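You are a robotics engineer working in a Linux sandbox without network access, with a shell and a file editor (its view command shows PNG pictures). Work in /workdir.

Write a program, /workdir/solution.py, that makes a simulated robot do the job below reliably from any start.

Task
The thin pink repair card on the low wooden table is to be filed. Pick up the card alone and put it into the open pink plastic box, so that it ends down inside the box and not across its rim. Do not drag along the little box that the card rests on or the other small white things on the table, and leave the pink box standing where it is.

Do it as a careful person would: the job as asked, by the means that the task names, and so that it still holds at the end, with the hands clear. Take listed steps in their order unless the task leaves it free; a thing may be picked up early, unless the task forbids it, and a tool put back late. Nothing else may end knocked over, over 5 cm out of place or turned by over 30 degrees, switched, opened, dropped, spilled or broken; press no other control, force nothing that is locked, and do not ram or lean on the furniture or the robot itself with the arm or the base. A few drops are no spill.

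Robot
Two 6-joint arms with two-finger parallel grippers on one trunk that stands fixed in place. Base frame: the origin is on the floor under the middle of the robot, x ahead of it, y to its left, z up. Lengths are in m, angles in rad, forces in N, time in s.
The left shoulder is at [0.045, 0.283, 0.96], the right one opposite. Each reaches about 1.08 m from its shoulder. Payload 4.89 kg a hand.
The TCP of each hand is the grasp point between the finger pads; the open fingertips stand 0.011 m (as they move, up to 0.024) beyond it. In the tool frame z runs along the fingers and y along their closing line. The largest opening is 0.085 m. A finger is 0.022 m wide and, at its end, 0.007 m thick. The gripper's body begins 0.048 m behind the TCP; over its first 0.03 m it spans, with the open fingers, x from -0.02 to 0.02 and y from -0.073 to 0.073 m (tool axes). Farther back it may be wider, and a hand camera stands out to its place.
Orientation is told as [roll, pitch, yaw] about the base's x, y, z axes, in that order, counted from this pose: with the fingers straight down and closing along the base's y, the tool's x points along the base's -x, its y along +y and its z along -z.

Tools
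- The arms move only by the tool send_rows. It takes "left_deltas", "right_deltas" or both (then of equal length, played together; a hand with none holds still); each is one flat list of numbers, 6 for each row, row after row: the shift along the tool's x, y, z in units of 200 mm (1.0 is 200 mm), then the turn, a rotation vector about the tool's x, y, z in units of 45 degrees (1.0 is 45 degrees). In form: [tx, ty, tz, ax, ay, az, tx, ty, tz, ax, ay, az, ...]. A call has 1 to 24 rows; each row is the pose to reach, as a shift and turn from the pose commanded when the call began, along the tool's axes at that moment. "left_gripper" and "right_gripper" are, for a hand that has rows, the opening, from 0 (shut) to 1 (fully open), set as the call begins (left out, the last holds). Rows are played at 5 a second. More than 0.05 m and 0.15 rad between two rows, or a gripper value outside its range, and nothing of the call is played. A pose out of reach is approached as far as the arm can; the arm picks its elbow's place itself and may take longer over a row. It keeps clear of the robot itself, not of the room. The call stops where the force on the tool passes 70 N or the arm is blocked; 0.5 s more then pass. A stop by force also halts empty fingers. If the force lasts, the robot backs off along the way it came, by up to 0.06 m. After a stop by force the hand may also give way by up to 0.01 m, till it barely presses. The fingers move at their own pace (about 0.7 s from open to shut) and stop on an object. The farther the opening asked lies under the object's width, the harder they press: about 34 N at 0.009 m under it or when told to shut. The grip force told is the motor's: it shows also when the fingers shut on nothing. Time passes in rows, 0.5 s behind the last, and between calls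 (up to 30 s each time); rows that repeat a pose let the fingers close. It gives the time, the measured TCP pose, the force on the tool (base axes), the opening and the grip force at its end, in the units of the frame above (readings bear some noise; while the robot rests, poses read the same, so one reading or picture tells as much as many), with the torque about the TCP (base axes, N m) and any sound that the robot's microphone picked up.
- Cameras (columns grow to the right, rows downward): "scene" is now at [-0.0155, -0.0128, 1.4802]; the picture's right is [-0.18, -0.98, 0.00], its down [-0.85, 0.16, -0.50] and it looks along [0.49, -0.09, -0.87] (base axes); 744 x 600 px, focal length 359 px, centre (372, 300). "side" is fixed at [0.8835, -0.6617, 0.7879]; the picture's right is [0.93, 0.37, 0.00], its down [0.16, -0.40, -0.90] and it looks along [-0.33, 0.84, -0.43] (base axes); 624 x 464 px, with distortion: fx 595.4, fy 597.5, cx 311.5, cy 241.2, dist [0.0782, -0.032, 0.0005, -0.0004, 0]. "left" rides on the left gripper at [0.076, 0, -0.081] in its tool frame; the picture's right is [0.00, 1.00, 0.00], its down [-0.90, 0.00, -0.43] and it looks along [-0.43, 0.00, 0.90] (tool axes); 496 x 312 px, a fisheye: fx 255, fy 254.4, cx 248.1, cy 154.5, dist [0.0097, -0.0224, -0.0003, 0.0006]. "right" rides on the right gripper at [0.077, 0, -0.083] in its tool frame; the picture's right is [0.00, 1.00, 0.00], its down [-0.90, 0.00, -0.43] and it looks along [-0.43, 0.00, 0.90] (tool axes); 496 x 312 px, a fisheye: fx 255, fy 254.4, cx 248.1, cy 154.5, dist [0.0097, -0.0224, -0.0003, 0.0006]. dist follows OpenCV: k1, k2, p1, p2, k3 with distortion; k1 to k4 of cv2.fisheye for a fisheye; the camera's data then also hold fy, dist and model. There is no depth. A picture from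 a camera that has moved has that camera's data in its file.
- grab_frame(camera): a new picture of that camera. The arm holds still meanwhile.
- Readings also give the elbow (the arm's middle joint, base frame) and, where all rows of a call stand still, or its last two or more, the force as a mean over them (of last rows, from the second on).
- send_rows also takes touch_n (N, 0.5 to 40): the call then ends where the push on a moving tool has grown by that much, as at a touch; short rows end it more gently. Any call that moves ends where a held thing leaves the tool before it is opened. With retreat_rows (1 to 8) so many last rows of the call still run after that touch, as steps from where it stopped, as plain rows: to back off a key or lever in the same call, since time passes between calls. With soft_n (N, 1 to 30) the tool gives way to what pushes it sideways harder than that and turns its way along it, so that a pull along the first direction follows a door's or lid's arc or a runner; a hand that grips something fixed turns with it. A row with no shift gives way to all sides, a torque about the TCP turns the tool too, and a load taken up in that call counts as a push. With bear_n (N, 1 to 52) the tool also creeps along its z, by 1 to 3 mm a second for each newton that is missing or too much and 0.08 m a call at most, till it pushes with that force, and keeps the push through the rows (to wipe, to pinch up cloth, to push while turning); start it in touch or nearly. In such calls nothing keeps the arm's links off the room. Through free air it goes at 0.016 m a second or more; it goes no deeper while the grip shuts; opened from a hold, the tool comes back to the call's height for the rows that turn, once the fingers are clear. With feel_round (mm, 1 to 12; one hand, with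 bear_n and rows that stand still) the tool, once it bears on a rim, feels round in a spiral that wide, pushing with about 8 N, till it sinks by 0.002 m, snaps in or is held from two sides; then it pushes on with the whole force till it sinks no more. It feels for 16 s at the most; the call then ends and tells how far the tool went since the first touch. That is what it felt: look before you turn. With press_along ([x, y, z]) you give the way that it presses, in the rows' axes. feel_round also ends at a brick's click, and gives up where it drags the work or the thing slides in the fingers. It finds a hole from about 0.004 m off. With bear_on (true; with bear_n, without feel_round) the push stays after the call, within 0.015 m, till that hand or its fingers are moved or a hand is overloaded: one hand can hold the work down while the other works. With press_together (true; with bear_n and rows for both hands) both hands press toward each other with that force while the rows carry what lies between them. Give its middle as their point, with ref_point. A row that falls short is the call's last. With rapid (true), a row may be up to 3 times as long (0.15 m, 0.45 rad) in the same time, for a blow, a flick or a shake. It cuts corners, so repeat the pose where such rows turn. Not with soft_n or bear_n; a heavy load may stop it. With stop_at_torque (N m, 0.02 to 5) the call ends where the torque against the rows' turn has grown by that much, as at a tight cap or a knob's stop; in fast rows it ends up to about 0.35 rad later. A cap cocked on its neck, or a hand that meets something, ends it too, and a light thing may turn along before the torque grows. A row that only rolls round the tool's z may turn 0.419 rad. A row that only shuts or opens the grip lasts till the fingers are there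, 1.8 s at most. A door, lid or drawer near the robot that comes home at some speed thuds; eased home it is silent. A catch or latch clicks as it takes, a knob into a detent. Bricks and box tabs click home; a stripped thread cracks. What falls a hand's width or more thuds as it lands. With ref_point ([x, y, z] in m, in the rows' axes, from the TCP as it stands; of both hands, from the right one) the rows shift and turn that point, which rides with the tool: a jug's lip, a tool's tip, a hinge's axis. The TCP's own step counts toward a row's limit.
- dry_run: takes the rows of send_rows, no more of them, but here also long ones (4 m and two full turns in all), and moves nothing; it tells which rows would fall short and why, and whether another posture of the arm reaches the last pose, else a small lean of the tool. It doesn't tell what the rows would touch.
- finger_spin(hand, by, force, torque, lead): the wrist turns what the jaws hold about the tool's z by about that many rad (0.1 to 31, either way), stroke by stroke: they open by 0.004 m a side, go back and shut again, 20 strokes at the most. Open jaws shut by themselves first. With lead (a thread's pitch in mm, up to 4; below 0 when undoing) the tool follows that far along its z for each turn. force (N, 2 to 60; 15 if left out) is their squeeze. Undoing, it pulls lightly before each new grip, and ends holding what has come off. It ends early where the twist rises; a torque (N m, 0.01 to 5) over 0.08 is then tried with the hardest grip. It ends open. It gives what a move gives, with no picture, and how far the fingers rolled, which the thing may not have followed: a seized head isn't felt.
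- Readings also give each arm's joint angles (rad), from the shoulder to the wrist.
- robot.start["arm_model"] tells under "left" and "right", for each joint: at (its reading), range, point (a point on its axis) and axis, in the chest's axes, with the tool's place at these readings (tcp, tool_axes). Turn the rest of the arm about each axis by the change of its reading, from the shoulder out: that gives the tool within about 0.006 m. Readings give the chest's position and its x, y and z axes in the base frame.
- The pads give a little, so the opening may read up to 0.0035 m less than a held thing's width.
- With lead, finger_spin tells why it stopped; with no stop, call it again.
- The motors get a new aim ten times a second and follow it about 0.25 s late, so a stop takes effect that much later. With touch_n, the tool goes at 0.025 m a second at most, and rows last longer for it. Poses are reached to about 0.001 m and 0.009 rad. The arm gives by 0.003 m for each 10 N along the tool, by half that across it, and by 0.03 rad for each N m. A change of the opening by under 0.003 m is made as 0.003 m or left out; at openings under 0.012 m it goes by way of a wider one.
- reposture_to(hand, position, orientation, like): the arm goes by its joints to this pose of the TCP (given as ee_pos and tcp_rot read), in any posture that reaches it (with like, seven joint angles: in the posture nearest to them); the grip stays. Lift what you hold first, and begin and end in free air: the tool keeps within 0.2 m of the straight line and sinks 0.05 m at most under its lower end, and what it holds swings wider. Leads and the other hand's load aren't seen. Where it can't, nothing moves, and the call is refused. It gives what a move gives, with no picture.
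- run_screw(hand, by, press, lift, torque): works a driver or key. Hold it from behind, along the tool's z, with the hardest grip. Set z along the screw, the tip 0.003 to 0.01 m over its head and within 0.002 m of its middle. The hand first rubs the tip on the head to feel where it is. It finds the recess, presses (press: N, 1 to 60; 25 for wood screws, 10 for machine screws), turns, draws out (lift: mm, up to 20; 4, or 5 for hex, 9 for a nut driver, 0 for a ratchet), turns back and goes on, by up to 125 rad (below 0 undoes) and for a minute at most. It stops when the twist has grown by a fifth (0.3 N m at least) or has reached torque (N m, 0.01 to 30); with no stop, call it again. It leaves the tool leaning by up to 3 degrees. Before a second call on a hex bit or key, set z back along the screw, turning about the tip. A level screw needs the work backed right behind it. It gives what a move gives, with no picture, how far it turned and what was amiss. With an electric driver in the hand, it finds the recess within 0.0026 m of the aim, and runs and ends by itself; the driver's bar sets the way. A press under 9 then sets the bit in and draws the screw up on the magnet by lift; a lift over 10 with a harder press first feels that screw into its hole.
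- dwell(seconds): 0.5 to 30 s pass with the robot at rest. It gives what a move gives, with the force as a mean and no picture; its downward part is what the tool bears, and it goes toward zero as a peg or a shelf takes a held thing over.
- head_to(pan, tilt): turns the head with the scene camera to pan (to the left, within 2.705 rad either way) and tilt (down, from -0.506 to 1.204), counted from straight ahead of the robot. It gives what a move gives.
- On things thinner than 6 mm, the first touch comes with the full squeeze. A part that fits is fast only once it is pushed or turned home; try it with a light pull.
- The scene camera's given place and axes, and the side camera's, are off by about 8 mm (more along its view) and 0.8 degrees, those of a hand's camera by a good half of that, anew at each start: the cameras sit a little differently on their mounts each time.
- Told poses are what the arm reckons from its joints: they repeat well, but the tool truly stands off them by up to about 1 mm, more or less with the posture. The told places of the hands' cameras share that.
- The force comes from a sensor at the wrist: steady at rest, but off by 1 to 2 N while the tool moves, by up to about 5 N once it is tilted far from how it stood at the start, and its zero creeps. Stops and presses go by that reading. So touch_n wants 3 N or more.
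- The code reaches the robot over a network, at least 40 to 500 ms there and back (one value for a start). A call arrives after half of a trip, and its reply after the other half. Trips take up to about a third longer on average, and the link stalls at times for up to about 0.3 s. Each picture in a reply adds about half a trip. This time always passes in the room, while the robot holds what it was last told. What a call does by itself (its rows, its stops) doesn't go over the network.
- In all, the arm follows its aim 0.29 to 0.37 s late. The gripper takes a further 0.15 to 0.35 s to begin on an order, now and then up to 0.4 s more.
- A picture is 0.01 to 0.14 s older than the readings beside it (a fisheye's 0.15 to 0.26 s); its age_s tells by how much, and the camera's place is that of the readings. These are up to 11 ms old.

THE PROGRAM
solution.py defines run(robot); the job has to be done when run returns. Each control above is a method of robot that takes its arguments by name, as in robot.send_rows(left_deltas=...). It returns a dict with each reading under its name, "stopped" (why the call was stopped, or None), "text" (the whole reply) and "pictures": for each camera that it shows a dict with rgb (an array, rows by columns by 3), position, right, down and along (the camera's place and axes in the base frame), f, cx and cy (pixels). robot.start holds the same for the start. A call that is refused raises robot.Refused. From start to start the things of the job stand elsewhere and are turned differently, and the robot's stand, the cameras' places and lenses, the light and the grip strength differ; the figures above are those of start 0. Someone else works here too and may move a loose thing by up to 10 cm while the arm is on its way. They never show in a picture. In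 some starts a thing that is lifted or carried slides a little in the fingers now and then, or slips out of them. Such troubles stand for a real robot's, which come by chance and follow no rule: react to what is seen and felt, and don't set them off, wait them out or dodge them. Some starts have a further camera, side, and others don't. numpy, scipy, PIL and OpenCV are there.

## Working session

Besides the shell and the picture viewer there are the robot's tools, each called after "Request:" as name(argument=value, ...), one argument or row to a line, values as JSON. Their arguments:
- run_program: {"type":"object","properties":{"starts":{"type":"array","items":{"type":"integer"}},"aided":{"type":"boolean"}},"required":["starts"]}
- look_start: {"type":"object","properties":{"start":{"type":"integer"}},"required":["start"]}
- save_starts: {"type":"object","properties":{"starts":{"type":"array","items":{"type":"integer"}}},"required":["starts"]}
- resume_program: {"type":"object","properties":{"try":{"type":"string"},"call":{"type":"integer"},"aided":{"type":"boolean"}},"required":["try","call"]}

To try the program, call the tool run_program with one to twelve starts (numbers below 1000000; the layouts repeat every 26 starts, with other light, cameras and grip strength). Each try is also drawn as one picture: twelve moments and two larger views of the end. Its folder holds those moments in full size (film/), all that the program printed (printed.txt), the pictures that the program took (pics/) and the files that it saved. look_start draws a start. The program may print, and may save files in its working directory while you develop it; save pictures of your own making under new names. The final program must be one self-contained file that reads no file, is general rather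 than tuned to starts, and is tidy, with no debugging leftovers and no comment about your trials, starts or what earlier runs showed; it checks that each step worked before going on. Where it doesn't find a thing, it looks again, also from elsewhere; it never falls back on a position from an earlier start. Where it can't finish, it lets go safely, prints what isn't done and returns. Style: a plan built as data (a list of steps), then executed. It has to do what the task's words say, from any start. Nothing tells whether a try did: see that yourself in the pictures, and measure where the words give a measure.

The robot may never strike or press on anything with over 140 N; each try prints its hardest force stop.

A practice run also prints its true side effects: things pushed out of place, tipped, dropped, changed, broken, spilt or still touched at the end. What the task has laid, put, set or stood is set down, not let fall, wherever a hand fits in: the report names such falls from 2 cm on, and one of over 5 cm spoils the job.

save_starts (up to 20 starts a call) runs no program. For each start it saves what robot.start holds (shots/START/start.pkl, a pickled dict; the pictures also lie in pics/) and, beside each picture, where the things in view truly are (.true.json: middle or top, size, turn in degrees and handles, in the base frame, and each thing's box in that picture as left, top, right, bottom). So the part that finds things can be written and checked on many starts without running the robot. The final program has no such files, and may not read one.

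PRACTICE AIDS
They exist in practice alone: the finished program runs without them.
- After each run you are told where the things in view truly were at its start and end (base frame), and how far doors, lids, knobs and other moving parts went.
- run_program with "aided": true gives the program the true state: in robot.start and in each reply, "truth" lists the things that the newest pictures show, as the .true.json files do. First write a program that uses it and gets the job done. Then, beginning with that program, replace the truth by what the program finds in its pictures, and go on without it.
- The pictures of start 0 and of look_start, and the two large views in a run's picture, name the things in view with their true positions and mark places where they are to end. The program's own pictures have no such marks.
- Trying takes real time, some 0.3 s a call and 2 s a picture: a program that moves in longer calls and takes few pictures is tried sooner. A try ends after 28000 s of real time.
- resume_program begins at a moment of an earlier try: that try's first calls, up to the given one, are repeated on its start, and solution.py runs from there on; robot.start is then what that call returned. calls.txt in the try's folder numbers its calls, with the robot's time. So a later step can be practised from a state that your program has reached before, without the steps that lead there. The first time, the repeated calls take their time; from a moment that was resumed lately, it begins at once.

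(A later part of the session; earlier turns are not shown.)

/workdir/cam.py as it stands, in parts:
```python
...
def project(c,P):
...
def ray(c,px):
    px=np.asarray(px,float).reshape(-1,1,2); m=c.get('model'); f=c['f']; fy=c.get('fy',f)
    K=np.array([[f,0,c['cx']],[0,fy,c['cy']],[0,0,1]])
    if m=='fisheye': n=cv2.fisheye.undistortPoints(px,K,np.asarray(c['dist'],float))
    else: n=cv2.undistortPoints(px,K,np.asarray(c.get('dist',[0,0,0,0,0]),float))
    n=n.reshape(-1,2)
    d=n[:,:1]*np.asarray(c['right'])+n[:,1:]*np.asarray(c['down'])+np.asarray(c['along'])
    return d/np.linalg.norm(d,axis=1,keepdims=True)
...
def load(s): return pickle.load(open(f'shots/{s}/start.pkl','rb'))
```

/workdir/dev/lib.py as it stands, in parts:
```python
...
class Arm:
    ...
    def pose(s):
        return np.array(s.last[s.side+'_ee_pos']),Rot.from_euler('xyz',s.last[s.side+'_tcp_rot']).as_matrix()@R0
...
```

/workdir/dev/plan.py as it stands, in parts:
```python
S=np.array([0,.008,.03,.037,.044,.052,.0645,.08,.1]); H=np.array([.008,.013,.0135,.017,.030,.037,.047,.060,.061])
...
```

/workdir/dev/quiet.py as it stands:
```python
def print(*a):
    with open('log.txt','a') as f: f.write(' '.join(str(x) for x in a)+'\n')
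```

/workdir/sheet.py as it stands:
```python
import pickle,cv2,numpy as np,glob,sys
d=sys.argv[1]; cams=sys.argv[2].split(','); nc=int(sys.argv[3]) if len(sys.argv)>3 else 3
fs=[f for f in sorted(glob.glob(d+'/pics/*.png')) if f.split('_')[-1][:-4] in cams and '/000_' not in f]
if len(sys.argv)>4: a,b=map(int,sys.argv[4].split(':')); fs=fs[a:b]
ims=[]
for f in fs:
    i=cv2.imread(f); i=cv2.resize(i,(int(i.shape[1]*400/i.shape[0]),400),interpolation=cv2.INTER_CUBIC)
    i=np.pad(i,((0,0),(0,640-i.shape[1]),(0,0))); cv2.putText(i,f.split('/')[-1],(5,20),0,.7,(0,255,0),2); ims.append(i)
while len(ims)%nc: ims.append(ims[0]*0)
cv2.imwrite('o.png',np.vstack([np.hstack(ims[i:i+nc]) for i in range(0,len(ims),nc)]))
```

```bash
cd /workdir && for s in 6 9 14 16 13; do echo "== $s"; grep -E "SEE (pinch|turned|lifted|carried|hover|down)" runs/010_start$s/log.txt | sed 's/box \[\([^]]*\)\].* w/ box \1 w/' ; done; sed -n '/SEE hover/,/SEE down/p' runs/010_start14/log.txt | cut -c1-130
```

```text
== 6
SEE pinch1 t 21.2 card [0.613, 0.098, 0.339] 45.0 10 in tool [-15.2   0.3  67.6]  box 0.882, -0.048, 0.304 w 0.0024
SEE turned t 24.7 card [0.602, 0.094, 0.339] 20.0 10 in tool [-15.8   0.5  66.6]  box 0.882, -0.048, 0.304 w 0.0024
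SEE pinch2 t 37.8 card [0.604, 0.096, 0.339] 20.0 10 in tool [-15.8  -0.   68.2]  box 0.882, -0.048, 0.304 w 0.0024
SEE lifted t 39.2 card [0.603, 0.096, 0.398] 20.0 10 in tool [-15.9   0.1  67. ]  box 0.882, -0.048, 0.304 w 0.0024
SEE carried t 41.9 card [0.836, -0.083, 0.408] -21.0 15 in tool [-15.4   0.3  67.6]  box 0.882, -0.048, 0.304 w 0.0024
SEE hover t 44.4 card [0.894, -0.061, 0.43] -42.0 47 in tool [-19.4  -0.6  67. ]  box 0.882, -0.048, 0.304 w 0.0024
SEE down t 47.3 card [0.894, -0.062, 0.351] -41.0 46 in tool [-19.5  -0.7  67. ]  box 0.882, -0.048, 0.304 w 0.0024
== 9
SEE pinch1 t 22.6 card [0.649, 0.062, 0.338] 45.0 10 in tool [-16.2  -0.1  67.9]  box 0.926, -0.103, 0.304 w 0.0025
SEE turned t 26.4 card [0.641, 0.06, 0.339] 20.0 10 in tool [-16.3   0.9  68.2]  box 0.926, -0.103, 0.304 w 0.0025
SEE pinch2 t 40.9 card [0.642, 0.061, 0.339] 20.0 10 in tool [-15.9   0.6  68.7]  box 0.926, -0.103, 0.304 w 0.0025
SEE lifted t 42.3 card [0.642, 0.061, 0.398] 20.0 10 in tool [-15.5  -0.5  67.9]  box 0.926, -0.103, 0.304 w 0.0025
SEE carried t 45.2 card [0.88, -0.136, 0.405] -20.0 15 in tool [-15.4  -0.1  68.2]  box 0.926, -0.103, 0.304 w 0.0025
SEE hover t 48.2 card [0.936, -0.117, 0.432] -47.0 46 in tool [-18.3  -0.6  68.3]  box 0.926, -0.103, 0.304 w 0.0025
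SEE down t 51.5 card [0.937, -0.117, 0.352] -46.0 46 in tool [-17.5   0.   68.8]  box 0.926, -0.103, 0.304 w 0.0025
== 14
SEE pinch1 t 22.8 card [0.578, 0.062, 0.338] 45.0 10 in tool [-16.2   0.   68. ]  box 0.831, -0.06, 0.304 w 0.0025
SEE turned t 26.9 card [0.569, 0.06, 0.339] 20.0 9 in tool [-16.1   0.3  68.3]  box 0.831, -0.06, 0.304 w 0.0025
SEE pinch2 t 42.3 card [0.569, 0.06, 0.339] 19.0 10 in tool [-16.8  -0.3  67.1]  box 0.831, -0.06, 0.304 w 0.0025
SEE lifted t 43.9 card [0.569, 0.06, 0.399] 19.0 10 in tool [-16.2  -0.   67.3]  box 0.831, -0.06, 0.304 w 0.0025
SEE carried t 46.8 card [0.785, -0.094, 0.406] -21.0 15 in tool [-16.3   0.3  67.4]  box 0.831, -0.06, 0.304 w 0.0025
SEE hover t 50.1 card [0.842, -0.072, 0.433] -45.0 47 in tool [-16.9  -0.2  66.8]  box 0.831, -0.06, 0.304 w 0.0025
SEE down t 53.6 card [0.842, -0.076, 0.351] -51.0 46 in tool [-21.9  -0.4  68.2]  box 0.832, -0.061, 0.304 w 0.0025
== 16
SEE pinch2 t 24.9 card [0.614, 0.097, 0.338] 45.0 10 in tool [-5.3  0.5 71.5]  box 0.907, -0.052, 0.304 w 0.0023
SEE lifted t 26.6 card [0.614, 0.097, 0.398] 45.0 10 in tool [-5.4 -0.2 71.7]  box 0.907, -0.052, 0.304 w 0.0023
SEE carried t 30.4 card [0.861, -0.074, 0.406] 39.0 15 in tool [-4.9  0.3 71. ]  box 0.907, -0.052, 0.304 w 0.0023
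SEE hover t 33.5 card [0.915, -0.039, 0.429] 51.0 40 in tool [-1.3 -0.3 73.1]  box 0.907, -0.052, 0.304 w 0.0023
SEE down t 37.3 card [0.915, -0.037, 0.349] 54.0 40 in tool [ 0.7  0.7 74.8]  box 0.907, -0.052, 0.304 w 0.0023
== 13
SEE pinch1 t 23.6 card [0.613, 0.097, 0.338] 45.0 10 in tool [-16.4  -0.1  67.5]  box 0.88, -0.009, 0.304 w 0.0024
SEE turned t 27.7 card [0.604, 0.095, 0.339] 20.0 9 in tool [-16.2   0.1  67.7]  box 0.88, -0.009, 0.304 w 0.0024
SEE pinch2 t 43.3 card [0.605, 0.095, 0.338] 20.0 10 in tool [-16.8  -0.2  67.9]  box 0.88, -0.009, 0.304 w 0.0024
SEE lifted t 45.0 card [0.605, 0.096, 0.399] 20.0 10 in tool [-16.8   0.6  67.7]  box 0.88, -0.009, 0.304 w 0.0024
SEE carried t 48.0 card [0.834, -0.043, 0.407] -21.0 15 in tool [-14.9   0.4  68.2]  box 0.88, -0.009, 0.304 w 0.0024
SEE hover t 51.5 card [0.891, -0.025, 0.435] -44.0 48 in tool [-15.9   0.4  69.3]  box 0.88, -0.009, 0.304 w 0.0024
SEE down t 55.1 card [0.891, -0.025, 0.355] -44.0 47 in tool [-16.2   0.3  68.9]  box 0.88, -0.009, 0.304 w 0.0024
SEE hover t 50.1 card [0.842, -0.072, 0.433] -45.0 47 in tool [-16.9  -0.2  66.8] box [0.831, -0.06, 0.304] 135.0 tack [0.577, 0.0
go [ 0.7909 -0.0636  0.4187] err [ 0.2  0.  -0.1] rot [ 0.11 -0.25  0.35] F [2.0, -0.9, 1.1] w 0.0025 28.8 q [0.347, 1.614, 0.0, 0
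go [ 0.7909 -0.0636  0.3987] err [0.2 0.3 1.1] rot [-0.08  0.15 -0.13] F [1.6, -1.4, 2.2] w 0.0025 27.8 q [0.349, 1.665, 0.0, 0.78
SEE down t 53.6 card [0.842, -0.076, 0.351] -51.0 46 in tool [-21.9  -0.4  68.2] box [0.832, -0.061, 0.304] 135.0 tack [0.577, 0.0
```

```bash
cd /workdir && python sheet.py runs/010_start14 right,left 4 && python -c "
import cv2;i=cv2.imread('o.png');print(i.shape);cv2.imwrite('o.png',cv2.resize(i,None,fx=.75,fy=.75,interpolation=cv2.INTER_AREA))"
```

```text
(2400, 2560, 3)
```

View /workdir/o.png

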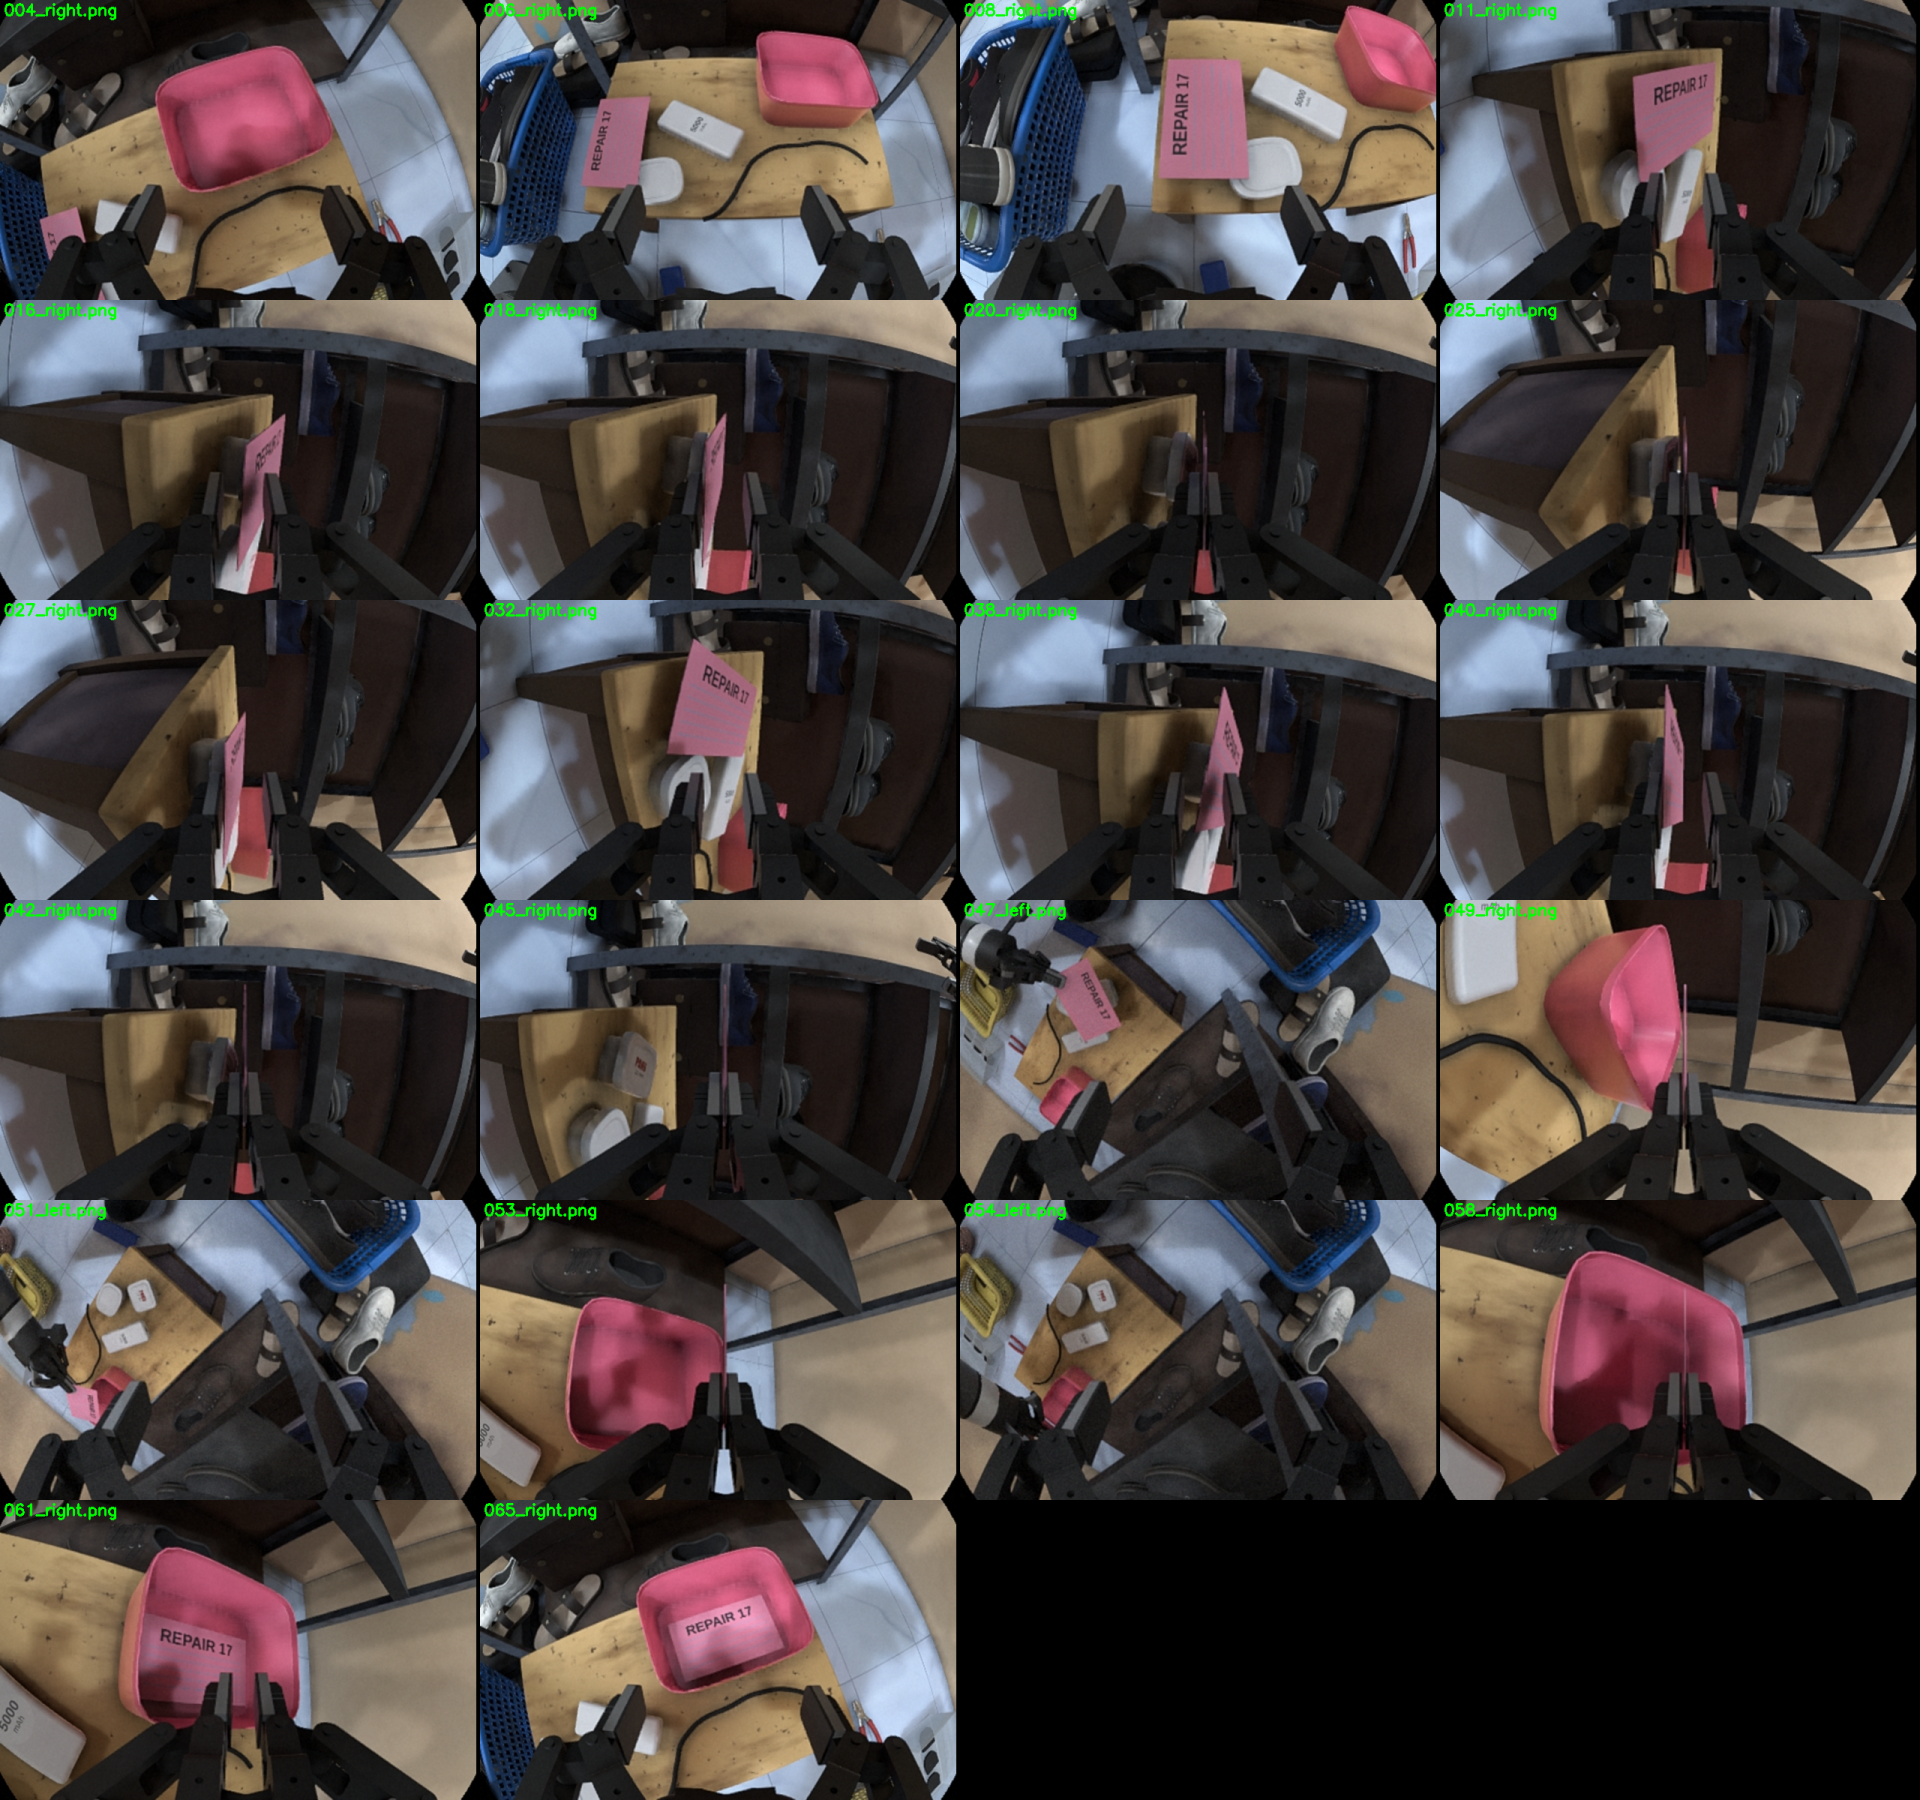

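```bash
cd /workdir && cat > data.py <<'EOF'
import pickle,glob,numpy as np
def runs(pat='runs/0[01][09]_start*/e.pkl'):
    for f in sorted(glob.glob(pat)):
        L=pickle.load(open(f,'rb')); st={}
        for e in L:
            for t in e['truth']: st[t['name']]=t
            e['st']=dict(st)
        yield f.split('/')[1],L
EOF
cat > col.py <<'EOF'
from data import *; from cam import *
import cv2
def poly(c,P,shape):
    m=np.zeros(shape,np.uint8); cv2.fillPoly(m,[np.round(project(c,P)).astype(np.int32)],1); return m
def rz(a): a=np.radians(a); return np.array([[np.cos(a),-np.sin(a),0],[np.sin(a),np.cos(a),0],[0,0,1]])
t=np.linspace(0,2*np.pi,120,endpoint=False)
def se(a,b,n): return np.c_[a*np.sign(np.cos(t))*abs(np.cos(t))**(2/n),b*np.sign(np.sin(t))*abs(np.sin(t))**(2/n),0*t]
K=np.ones((7,7),np.uint8)
for name,L in runs():
    e=[e for e in L if e['tag']=='both'][0]; c=e['pic']; im=c['rgb'].astype(float); sh=im.shape[:2]
    k=e['st']['index card']; b=e['st']['pink box']
    mc=poly(c,se(.0635,.038,30)@rz(k['yaw']).T+k['centre'],sh)
    mb=poly(c,se(.0825,.066,6)@rz(b['yaw']).T+b['top']+[0,0,.063],sh)
    mf=poly(c,se(.075,.06,6)@rz(b['yaw']).T+b['top']-[0,0,.004],sh)
    wall=cv2.erode(mf|mb,K)&~cv2.dilate(mb,K); bg=cv2.dilate(mc|mb|mf,np.ones((31,31),np.uint8))&~cv2.dilate(mc|mb|mf,np.ones((13,13),np.uint8))
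    R,G,B=im.transpose(2,0,1)
    m=(.5*R+.5*B-G)/(R+30); m2=(R-G)/(R+30)
    f=lambda M,x,q:' '.join('%.2f'%v for v in np.percentile(x[M>0],q))
    mc=cv2.erode(mc,K); mb=cv2.erode(mb,K)
    print(name[4:],'card',np.median(im[mc>0],0),f(mc,m,[15,50,95]),'|',f(mc,m2,[15,50,95]),'box',f(mb,m,[3,50]),'|',f(mb,m2,[3,50]),'wall',f(wall,m,[3,50]),'|',f(wall,m2,[3,50]),'bg',f(bg,m,[3,50,99]),'|',f(bg,m2,[50,99]))
EOF
python col.py
python - <<'EOF'
import cv2,numpy as np
from cam import *
ims=[]
for s in range(26):
    c=load(s)['pictures']['scene']; ims.append(c['rgb'][130:470,180:560,::-1])
ims+= [ims[0]*0]*2
cv2.imwrite('o.png',cv2.resize(np.vstack([np.hstack(ims[i:i+7]) for i in range(0,28,7)]),None,fx=.72,fy=.72,interpolation=cv2.INTER_AREA))
EOF
```

```text
start1 card [194. 121. 138.] 0.18 0.20 0.22 | 0.29 0.32 0.35 box 0.26 0.31 | 0.47 0.52 wall 0.03 0.16 | 0.23 0.42 bg -0.02 0.02 0.19 | 0.17 0.37
start18 card [186. 124. 152.] 0.20 0.21 0.23 | 0.27 0.29 0.32 box 0.30 0.32 | 0.46 0.49 wall 0.12 0.15 | 0.32 0.37 bg -0.03 0.02 0.09 | 0.13 0.22
start2 card [215. 139. 166.] 0.19 0.21 0.22 | 0.28 0.31 0.33 box 0.26 0.31 | 0.39 0.48 wall 0.12 0.21 | 0.33 0.44 bg -0.02 0.03 0.25 | 0.15 0.25
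start4 card [247. 182. 229.] 0.19 0.20 0.22 | 0.20 0.23 0.26 box 0.30 0.32 | 0.44 0.47 wall 0.10 0.13 | 0.29 0.33 bg -0.05 0.01 0.22 | 0.08 0.20
start10 card [176. 121. 149.] 0.19 0.20 0.21 | 0.24 0.27 0.29 box 0.28 0.32 | 0.43 0.47 wall 0.05 0.16 | 0.21 0.37 bg -0.04 0.01 0.17 | 0.10 0.19
start11 card [217. 145. 171.] 0.19 0.20 0.21 | 0.26 0.29 0.32 box 0.30 0.31 | 0.47 0.50 wall 0.10 0.15 | 0.28 0.38 bg -0.04 0.01 0.23 | 0.12 0.21
start12 card [168. 107. 125.] 0.18 0.20 0.21 | 0.28 0.31 0.33 box 0.29 0.31 | 0.47 0.49 wall 0.07 0.12 | 0.28 0.35 bg -0.04 0.01 0.15 | 0.13 0.22
start13 card [202. 151. 194.] 0.19 0.21 0.22 | 0.19 0.23 0.25 box 0.31 0.32 | 0.43 0.46 wall 0.11 0.16 | 0.27 0.35 bg -0.06 0.00 0.21 | 0.06 0.17
start14 card [159. 105. 126.] 0.18 0.20 0.21 | 0.25 0.29 0.31 box 0.29 0.31 | 0.45 0.48 wall 0.12 0.15 | 0.32 0.37 bg -0.04 0.01 0.16 | 0.12 0.20
start15 card [190. 138. 178.] 0.20 0.21 0.22 | 0.21 0.24 0.26 box 0.30 0.32 | 0.43 0.46 wall 0.09 0.14 | 0.24 0.33 bg -0.04 0.01 0.21 | 0.08 0.16
start16 card [202. 131. 145.] 0.17 0.18 0.19 | 0.27 0.30 0.32 box 0.24 0.29 | 0.43 0.49 wall 0.01 0.12 | 0.20 0.37 bg -0.04 -0.00 0.13 | 0.14 0.22
start3 card [250. 184. 211.] 0.15 0.16 0.18 | 0.19 0.22 0.27 box 0.24 0.29 | 0.38 0.46 wall 0.09 0.13 | 0.30 0.35 bg -0.07 -0.02 0.15 | 0.09 0.22
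start6 card [235. 159. 186.] 0.18 0.19 0.20 | 0.24 0.27 0.30 box 0.26 0.30 | 0.39 0.48 wall 0.10 0.13 | 0.32 0.36 bg -0.04 0.02 0.17 | 0.13 0.23
start7 card [200. 142. 177.] 0.19 0.20 0.22 | 0.23 0.26 0.28 box 0.30 0.32 | 0.45 0.47 wall 0.11 0.14 | 0.30 0.34 bg -0.05 0.01 0.22 | 0.09 0.19
start8 card [179. 125. 154.] 0.17 0.20 0.21 | 0.22 0.26 0.29 box 0.26 0.31 | 0.39 0.44 wall -0.01 0.13 | 0.12 0.33 bg -0.06 0.00 0.16 | 0.07 0.21
start9 card [215. 153. 186.] 0.18 0.19 0.21 | 0.22 0.25 0.29 box 0.27 0.31 | 0.39 0.46 wall 0.08 0.16 | 0.27 0.38 bg -0.03 0.01 0.22 | 0.11 0.21
```

View /workdir/o.png

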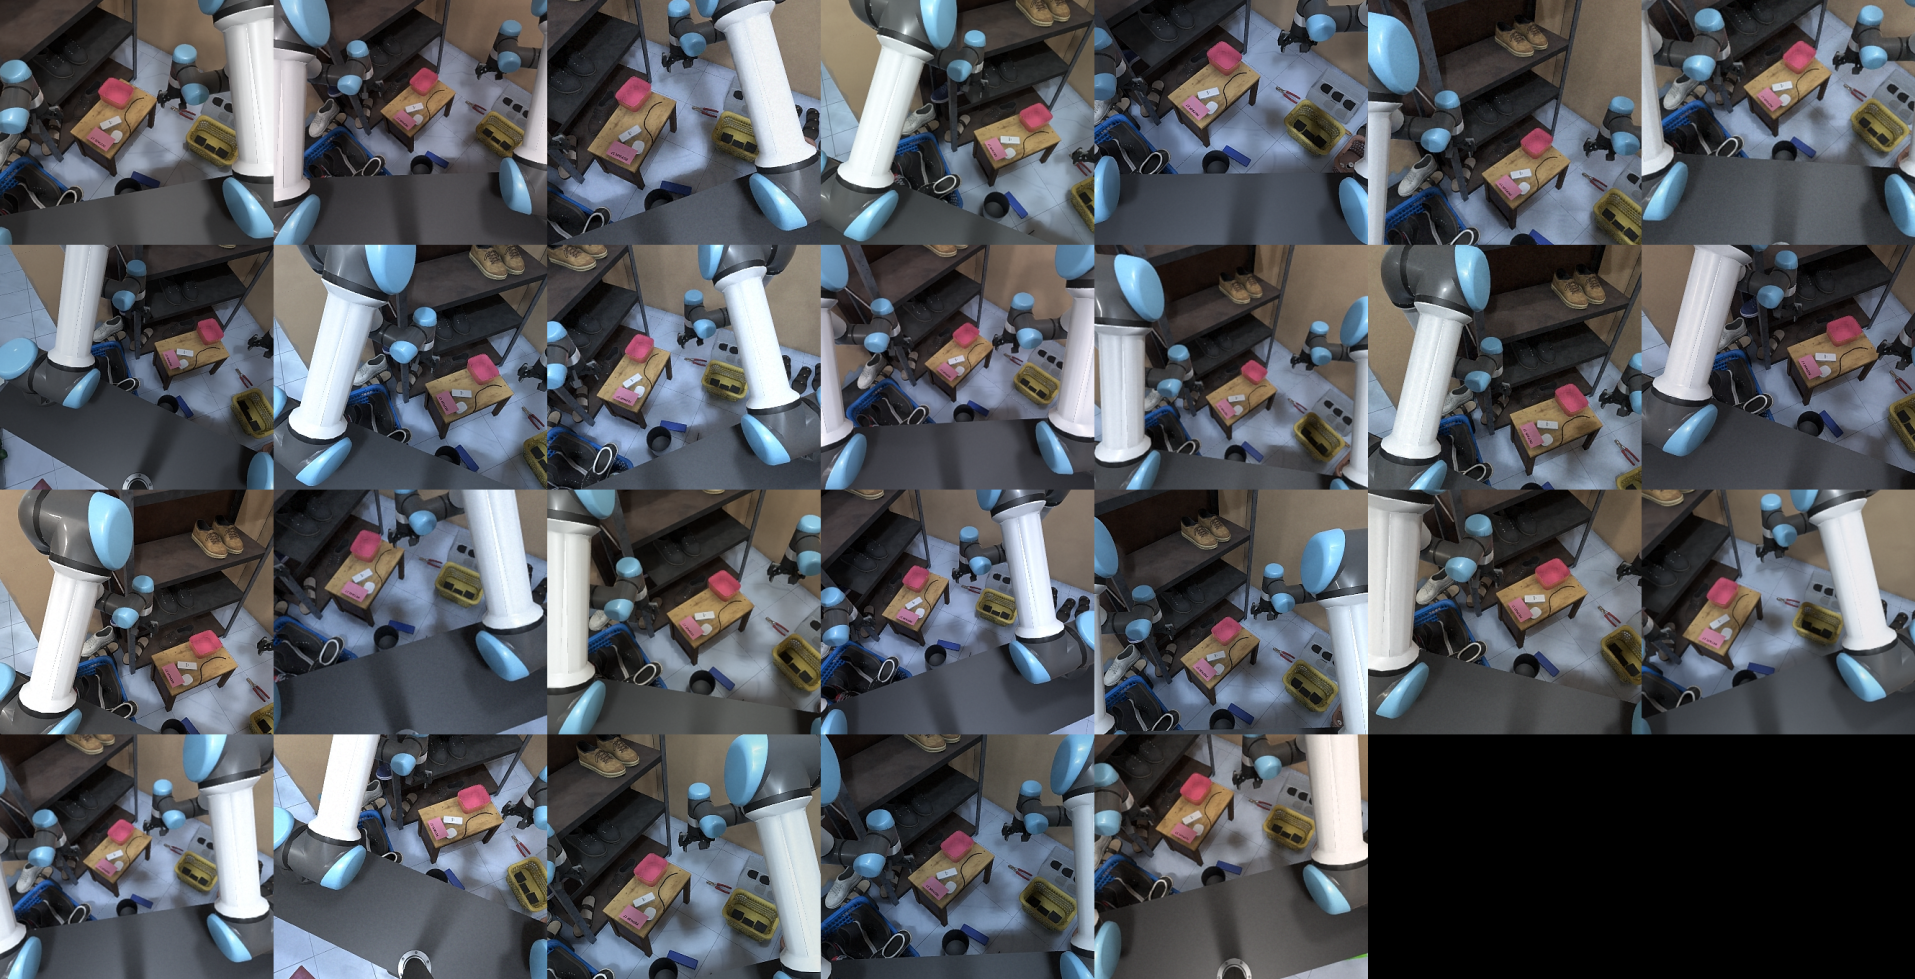

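```bash
cd /workdir && python - <<'EOF'
from data import *; from cam import *
rows=[]
for name,L in runs():
    if name.split('start')[1] not in('4','16','3'): continue
    r=[]
    for tag,sl in (('box',np.s_[30:230,140:380]),('both',np.s_[10:210,250:490]),('top',np.s_[20:220,140:380])):
        c=[e for e in L if e['tag']==tag][0]['pic']; im=cv2.GaussianBlur(c['rgb'].astype(np.float32),(0,0),.7); R,G,B=im.transpose(2,0,1)
        m=(.5*R+.5*B-G)/(R+30); m=np.minimum(m,1.3*(R-G)/(R+30))
        r+= [c['rgb'][sl][:,:,::-1],cv2.applyColorMap(np.clip((m[sl]+.05)/.42*255,0,255).astype(np.uint8),cv2.COLORMAP_TURBO)]
    rows.append(np.hstack(r))
cv2.imwrite('o.png',cv2.resize(np.vstack(rows),None,fx=1.35,fy=1.35,interpolation=cv2.INTER_CUBIC))
EOF
```

```text
(no output)
```

View /workdir/o.png

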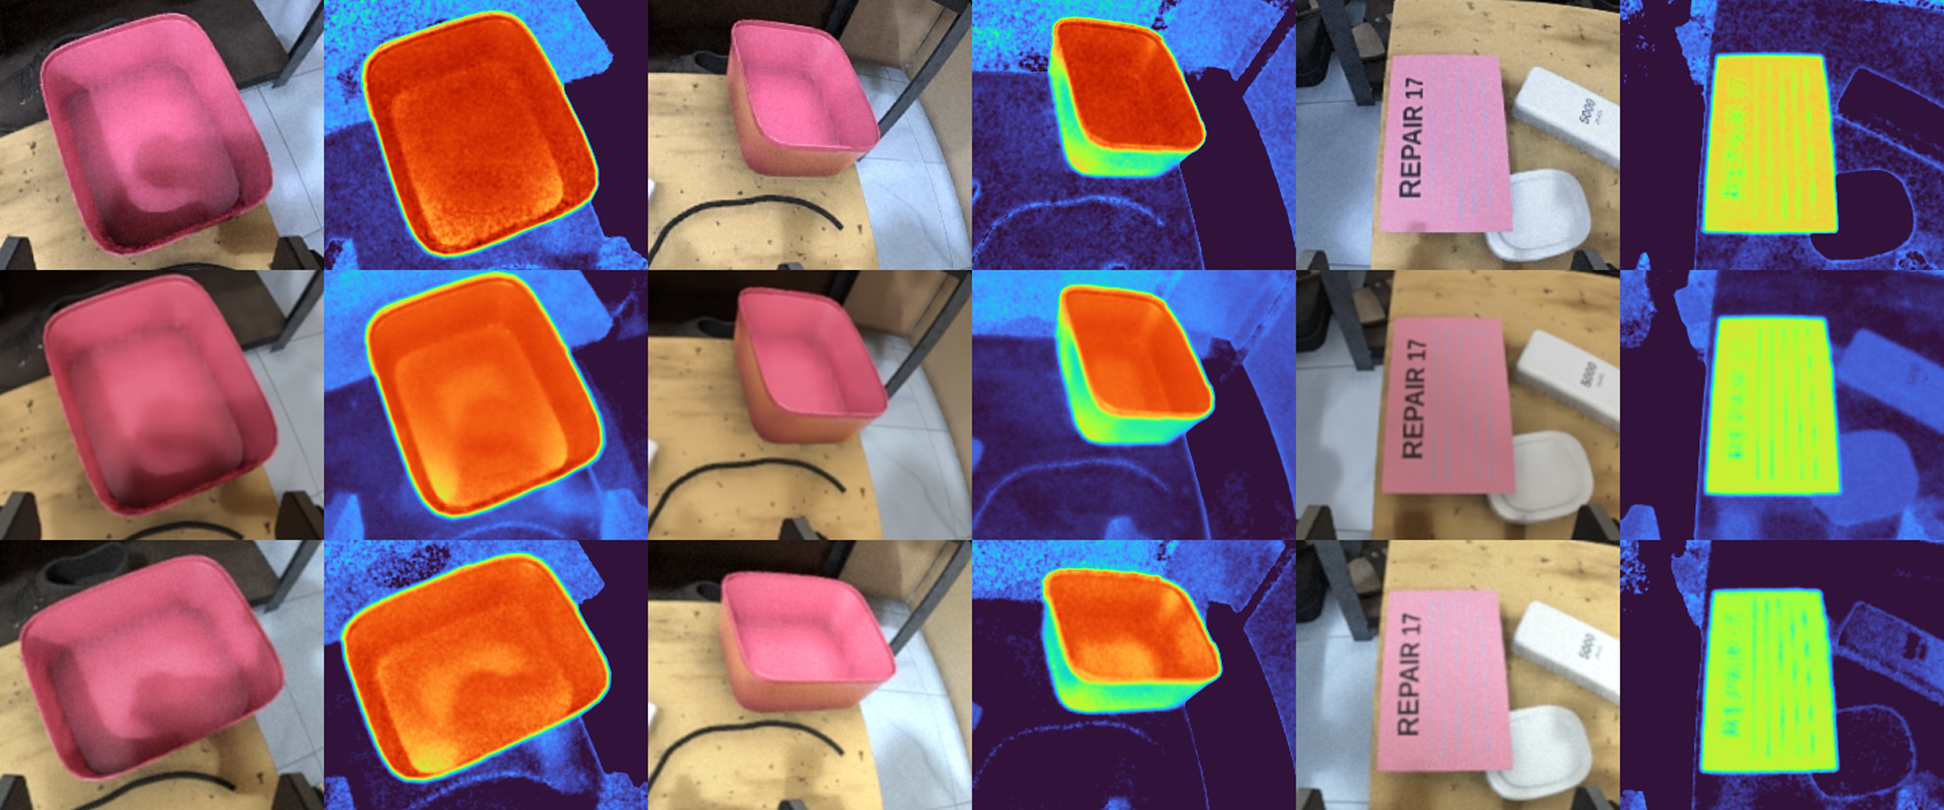

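```bash
cd /workdir && cat > vis.py <<'EOF'
import cv2, numpy as np
from scipy.ndimage import gaussian_filter1d, map_coordinates
from scipy.optimize import least_squares
from scipy.spatial.transform import Rotation
from cam import ray
SHAPES={'card':(.0635,.038,.001),'box':(.0825,.066,.03)}
def pinkness(rgb):
    r,g,b=cv2.GaussianBlur(rgb.astype(np.float32),(0,0),.7).transpose(2,0,1)
    magenta=(r+b)/2-g
    return magenta,np.minimum(magenta,1.3*(r-g))/(r+30)
def outlines(pic):
    magenta,tone=pinkness(pic['rgb'])
    n,lab,stats,_=cv2.connectedComponentsWithStats(cv2.morphologyEx((tone>.115).astype(np.uint8),cv2.MORPH_OPEN,np.ones((3,3))))
    out=[]
    for k in range(1,n):
        if stats[k,4]<120: continue
        m=lab==k; t=np.percentile(tone[m],80)
        if t<.145: continue
        kind='box' if t>.255 else 'card'
        if kind=='box': m&=tone>.75*t
        cs=cv2.findContours(m.astype(np.uint8),cv2.RETR_EXTERNAL,cv2.CHAIN_APPROX_NONE)[0]
        c=max(cs,key=cv2.contourArea)
        if cv2.contourArea(c)<100: continue
        sg=np.sign(cv2.contourArea(c,True)); c=gaussian_filter1d(c[:,0].astype(float),1.5,axis=0,mode='wrap')
        d=np.roll(c,-2,0)-np.roll(c,2,0); nn=sg*np.c_[d[:,1],-d[:,0]]/(np.linalg.norm(d,axis=1)[:,None]+1e-9)
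        i=np.linspace(0,len(c),80,endpoint=False).astype(int); c,nn=c[i],nn[i]
        s=np.arange(-4,4.1,.25); P=c[:,None]+s[:,None]*nn[:,None]
        prof=map_coordinates(magenta,[P[...,1],P[...,0]],order=1,mode='nearest')
        g=-np.gradient(prof,axis=1); w=np.maximum(g-.5*g.max(1,keepdims=True),0)+1e-9
        e=c+nn*((w@s)/w.sum(1))[:,None]
        h,wd=tone.shape; ok=(e>4).all(1)&(e[:,0]<wd-5)&(e[:,1]<h-5)
        if ok.sum()<20: continue
        M=np.array([pic['right'],pic['down'],pic['along']]).T
        out.append(dict(kind=kind,tone=t,px=e[ok],rays=ray(pic,e[ok])@M,M=M,o=np.array(pic['position']),f=pic['f'],area=m.sum()))
    return out
def misfit(o,pose,shape,mount=np.zeros(6)):
    d=o['rays']@(o['M']@Rotation.from_rotvec(mount[3:]).as_matrix()).T; eye=o['o']+o['M']@mount[:3]
    t=(pose[2]-eye[2])/np.minimum(d[:,2],-.02); P=eye[:2]+t[:,None]*d[:,:2]-pose[:2]
    c,s=np.cos(pose[3]),np.sin(pose[3]); A=np.array([[c,-s],[s,c]]); P=P@A
    a,b,r=shape[:3]
    if r<1:
        q=np.abs(P)-[a-r,b-r]; g=np.maximum(q,0); ins=q.max(1)<=0
        g[ins]=(q==q.max(1,keepdims=True))[ins]
        sd=np.linalg.norm(np.maximum(q,0),axis=1)+np.minimum(q.max(1),0)-r
    else:
        x=np.abs(P)/[a,b]; rho=(x**r).sum(1)**(1/r); g=(x/rho[:,None])**(r-1)/[a,b]; sd=(rho-1)/np.linalg.norm(g,axis=1)
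    g=(g*np.sign(P)/np.linalg.norm(g,axis=1)[:,None])@A.T
    k=np.sqrt(1+((g*d[:,:2]).sum(1)/d[:,2])**2)
    return sd/k/t*o['f']
EOF
cat > t1.py <<'EOF'
from data import *; from vis import *
import sys
np.set_printoptions(precision=1,suppress=True,linewidth=200)
for r0 in (.03,6):
  E=[]
  for name,L in runs():
    obs=[]
    st=L[0]['st']; st=[e for e in L if e['tag']=='both'][0]['st']
    T={'card':np.r_[st['index card']['centre'],np.radians(st['index card']['yaw'])]+[0,0,.001,0],'box':np.r_[st['pink box']['top'],np.radians(st['pink box']['yaw'])]+[0,0,.063,0]}
    for e in L:
        if e['tag'] in('box','both','top','low'):
            for o in outlines(e['pic']):
                r=misfit(o,T[o['kind']],SHAPES[o['kind']])
                if np.median(abs(r))<10 and (o['kind'],e['tag']) in (('box','box'),('box','both'),('card','both'),('card','top'),('card','low')): o['tag']=e['tag']; obs.append(o)
    def res(x):
        P={'card':x[6:10],'box':x[10:14]}; S={'card':(x[14],x[15],.001),'box':x[16:19]}
        r=np.concatenate([misfit(o,P[o['kind']],S[o['kind']],x[:6]) for o in obs])
        return np.r_[np.sign(r)*np.sqrt(np.log1p((r/.7)**2))*.7/1.5,x[:3]/.003,x[3:6]/.005]
    x=np.r_[np.zeros(6),T['card'],T['box'],.0635,.038,.0825,.066,r0]
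    s=least_squares(res,x,x_scale='jac'); x=s.x
    e=np.r_[(x[6:9]-T['card'][:3])*1e3,np.degrees(x[9]-T['card'][3]),(x[10:13]-T['box'][:3])*1e3,np.degrees(x[13]-T['box'][3])]; E.append(np.r_[e,x[14:18]*1e3,x[18]*(1e3 if r0<1 else 1),s.cost])
    if r0>1: print(name,len(obs),e,x[14:18]*1e3,x[18:],'mount',x[:3]*1e3,np.degrees(x[3:6]),'cost %.0f'%s.cost)
  print('mean',np.mean(E,0),'\nsd',np.std(E,0))
EOF
python t1.py
```

```text
mean [-0.1 -0.2  0.9 -0.1  1.7  0.3 -3.  -0.  63.7 38.1 84.  67.3 30.3 13.2] 
sd [1.6 2.1 1.9 0.1 2.6 1.9 2.9 0.3 0.3 0.2 0.7 0.5 0.5 3. ]
009_start1 5 [-0.4 -2.5  3.6 -0.1 -0.7 -2.5  1.8 -0.1] [64.3 38.4 84.  67.7] [5.7] mount [0.8 5.1 3.8] [-0.3  0.1 -0.1] cost 11
009_start18 5 [-5.1 -5.9  6.6  0.  -3.5 -3.7  1.  -0.2] [63.1 37.8 83.9 67.8] [5.8] mount [ 1.6 -1.6 -4.3] [-0.3  0.1  0.1] cost 12
009_start2 5 [ 1.1  1.3  0.2 -0.2  3.   2.1 -6.   0.1] [63.5 38.  84.1 68.2] [5.4] mount [-2.9  2.2 -4.9] [-0.3 -0.2  0.3] cost 12
009_start4 5 [ 0.   2.3 -0.1  0.   3.9  3.1 -5.6 -0.1] [63.7 38.2 85.3 67.8] [5.7] mount [-2.2 -2.5  3.2] [ 0.2 -0.3  0.2] cost 12
010_start10 5 [ 0.3 -1.  -0.  -0.   0.2 -0.1 -1.5  0.1] [63.8 38.2 83.4 67.2] [5.6] mount [ 5.   2.1 -5.8] [-0.6  0.1  0.2] cost 15
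010_start11 5 [ 0.8  1.4 -0.4  0.   3.5  1.9 -3.9  0.2] [63.7 38.2 84.2 67. ] [5.7] mount [-3.2 -0.6 -0.7] [-0.2 -0.2 -0.1] cost 7
010_start12 5 [ 0.8  2.5 -0.6 -0.   6.6  3.4 -8.5 -0.1] [63.5 37.9 85.8 68. ] [5.7] mount [-0.2  0.6 -1.4] [-0.4  0.3  0. ] cost 13
010_start13 5 [ 0.2 -0.1  0.6 -0.  -0.1 -0.2 -0.6 -0.3] [63.6 38.1 83.1 66.9] [5.7] mount [-1.  -0.7 -7.9] [-0.5 -0.1  0. ] cost 13
010_start14 5 [ 0.2  0.2 -0.5 -0.3 -0.1 -0.6 -1.8 -0.1] [63.6 38.2 83.1 66.7] [5.7] mount [-2.9  1.4 -7.4] [-0.2 -0.3 -0. ] cost 12
010_start15 5 [-1.2 -0.9  2.  -0.4  1.9 -0.6 -3.9 -0.4] [63.6 38.  84.3 68. ] [5.8] mount [-1.4  3.  -6.8] [-0.6 -0.4 -0.1] cost 20
010_start16 5 [ 1.1  0.9 -0.2 -0.1  2.6  1.4 -3.3  0.1] [63.9 38.3 84.2 67.1] [5.8] mount [-4.3  2.3  2.8] [-0.3 -0.4  0. ] cost 13
010_start3 5 [-2.1 -2.9  2.8  0.2 -1.6 -1.5  0.4  0.4] [64.  38.3 83.8 67.7] [5.6] mount [-1.5  2.   1.8] [-0.4 -0.1  0.1] cost 11
010_start6 5 [ 0.6 -1.4  0.7 -0.3  2.4 -1.4 -2.   0.1] [64.  38.5 84.  67.4] [5.7] mount [1.  0.4 1.5] [ 0.1 -0.3  0.3] cost 8
010_start7 5 [ 1.5  0.8 -0.2 -0.2  2.1  1.4 -5.4  0.3] [63.2 37.9 84.2 67.1] [5.7] mount [ 1.3 -1.2  0.8] [-0.2 -0.2 -0.1] cost 9
010_start8 5 [-1.1 -0.2  1.7  0.   1.1  1.2 -4.4  0. ] [63.3 37.9 84.4 67.3] [5.8] mount [3.  3.4 1.8] [-0.5  0.1 -0.1] cost 16
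010_start9 5 [ 1.5  1.5 -1.  -0.2  6.5  1.6 -6.8  0.5] [63.8 38.2 84.9 68.4] [5.6] mount [-0.1  2.8 -3.5] [-0.2  0.   0.1] cost 8
mean [-0.1 -0.3  0.9 -0.1  1.7  0.3 -3.2  0.  63.7 38.1 84.2 67.5  5.7 11.9] 
sd [1.6 2.1 1.9 0.1 2.6 2.  2.8 0.2 0.3 0.2 0.7 0.5 0.1 3.1]
```

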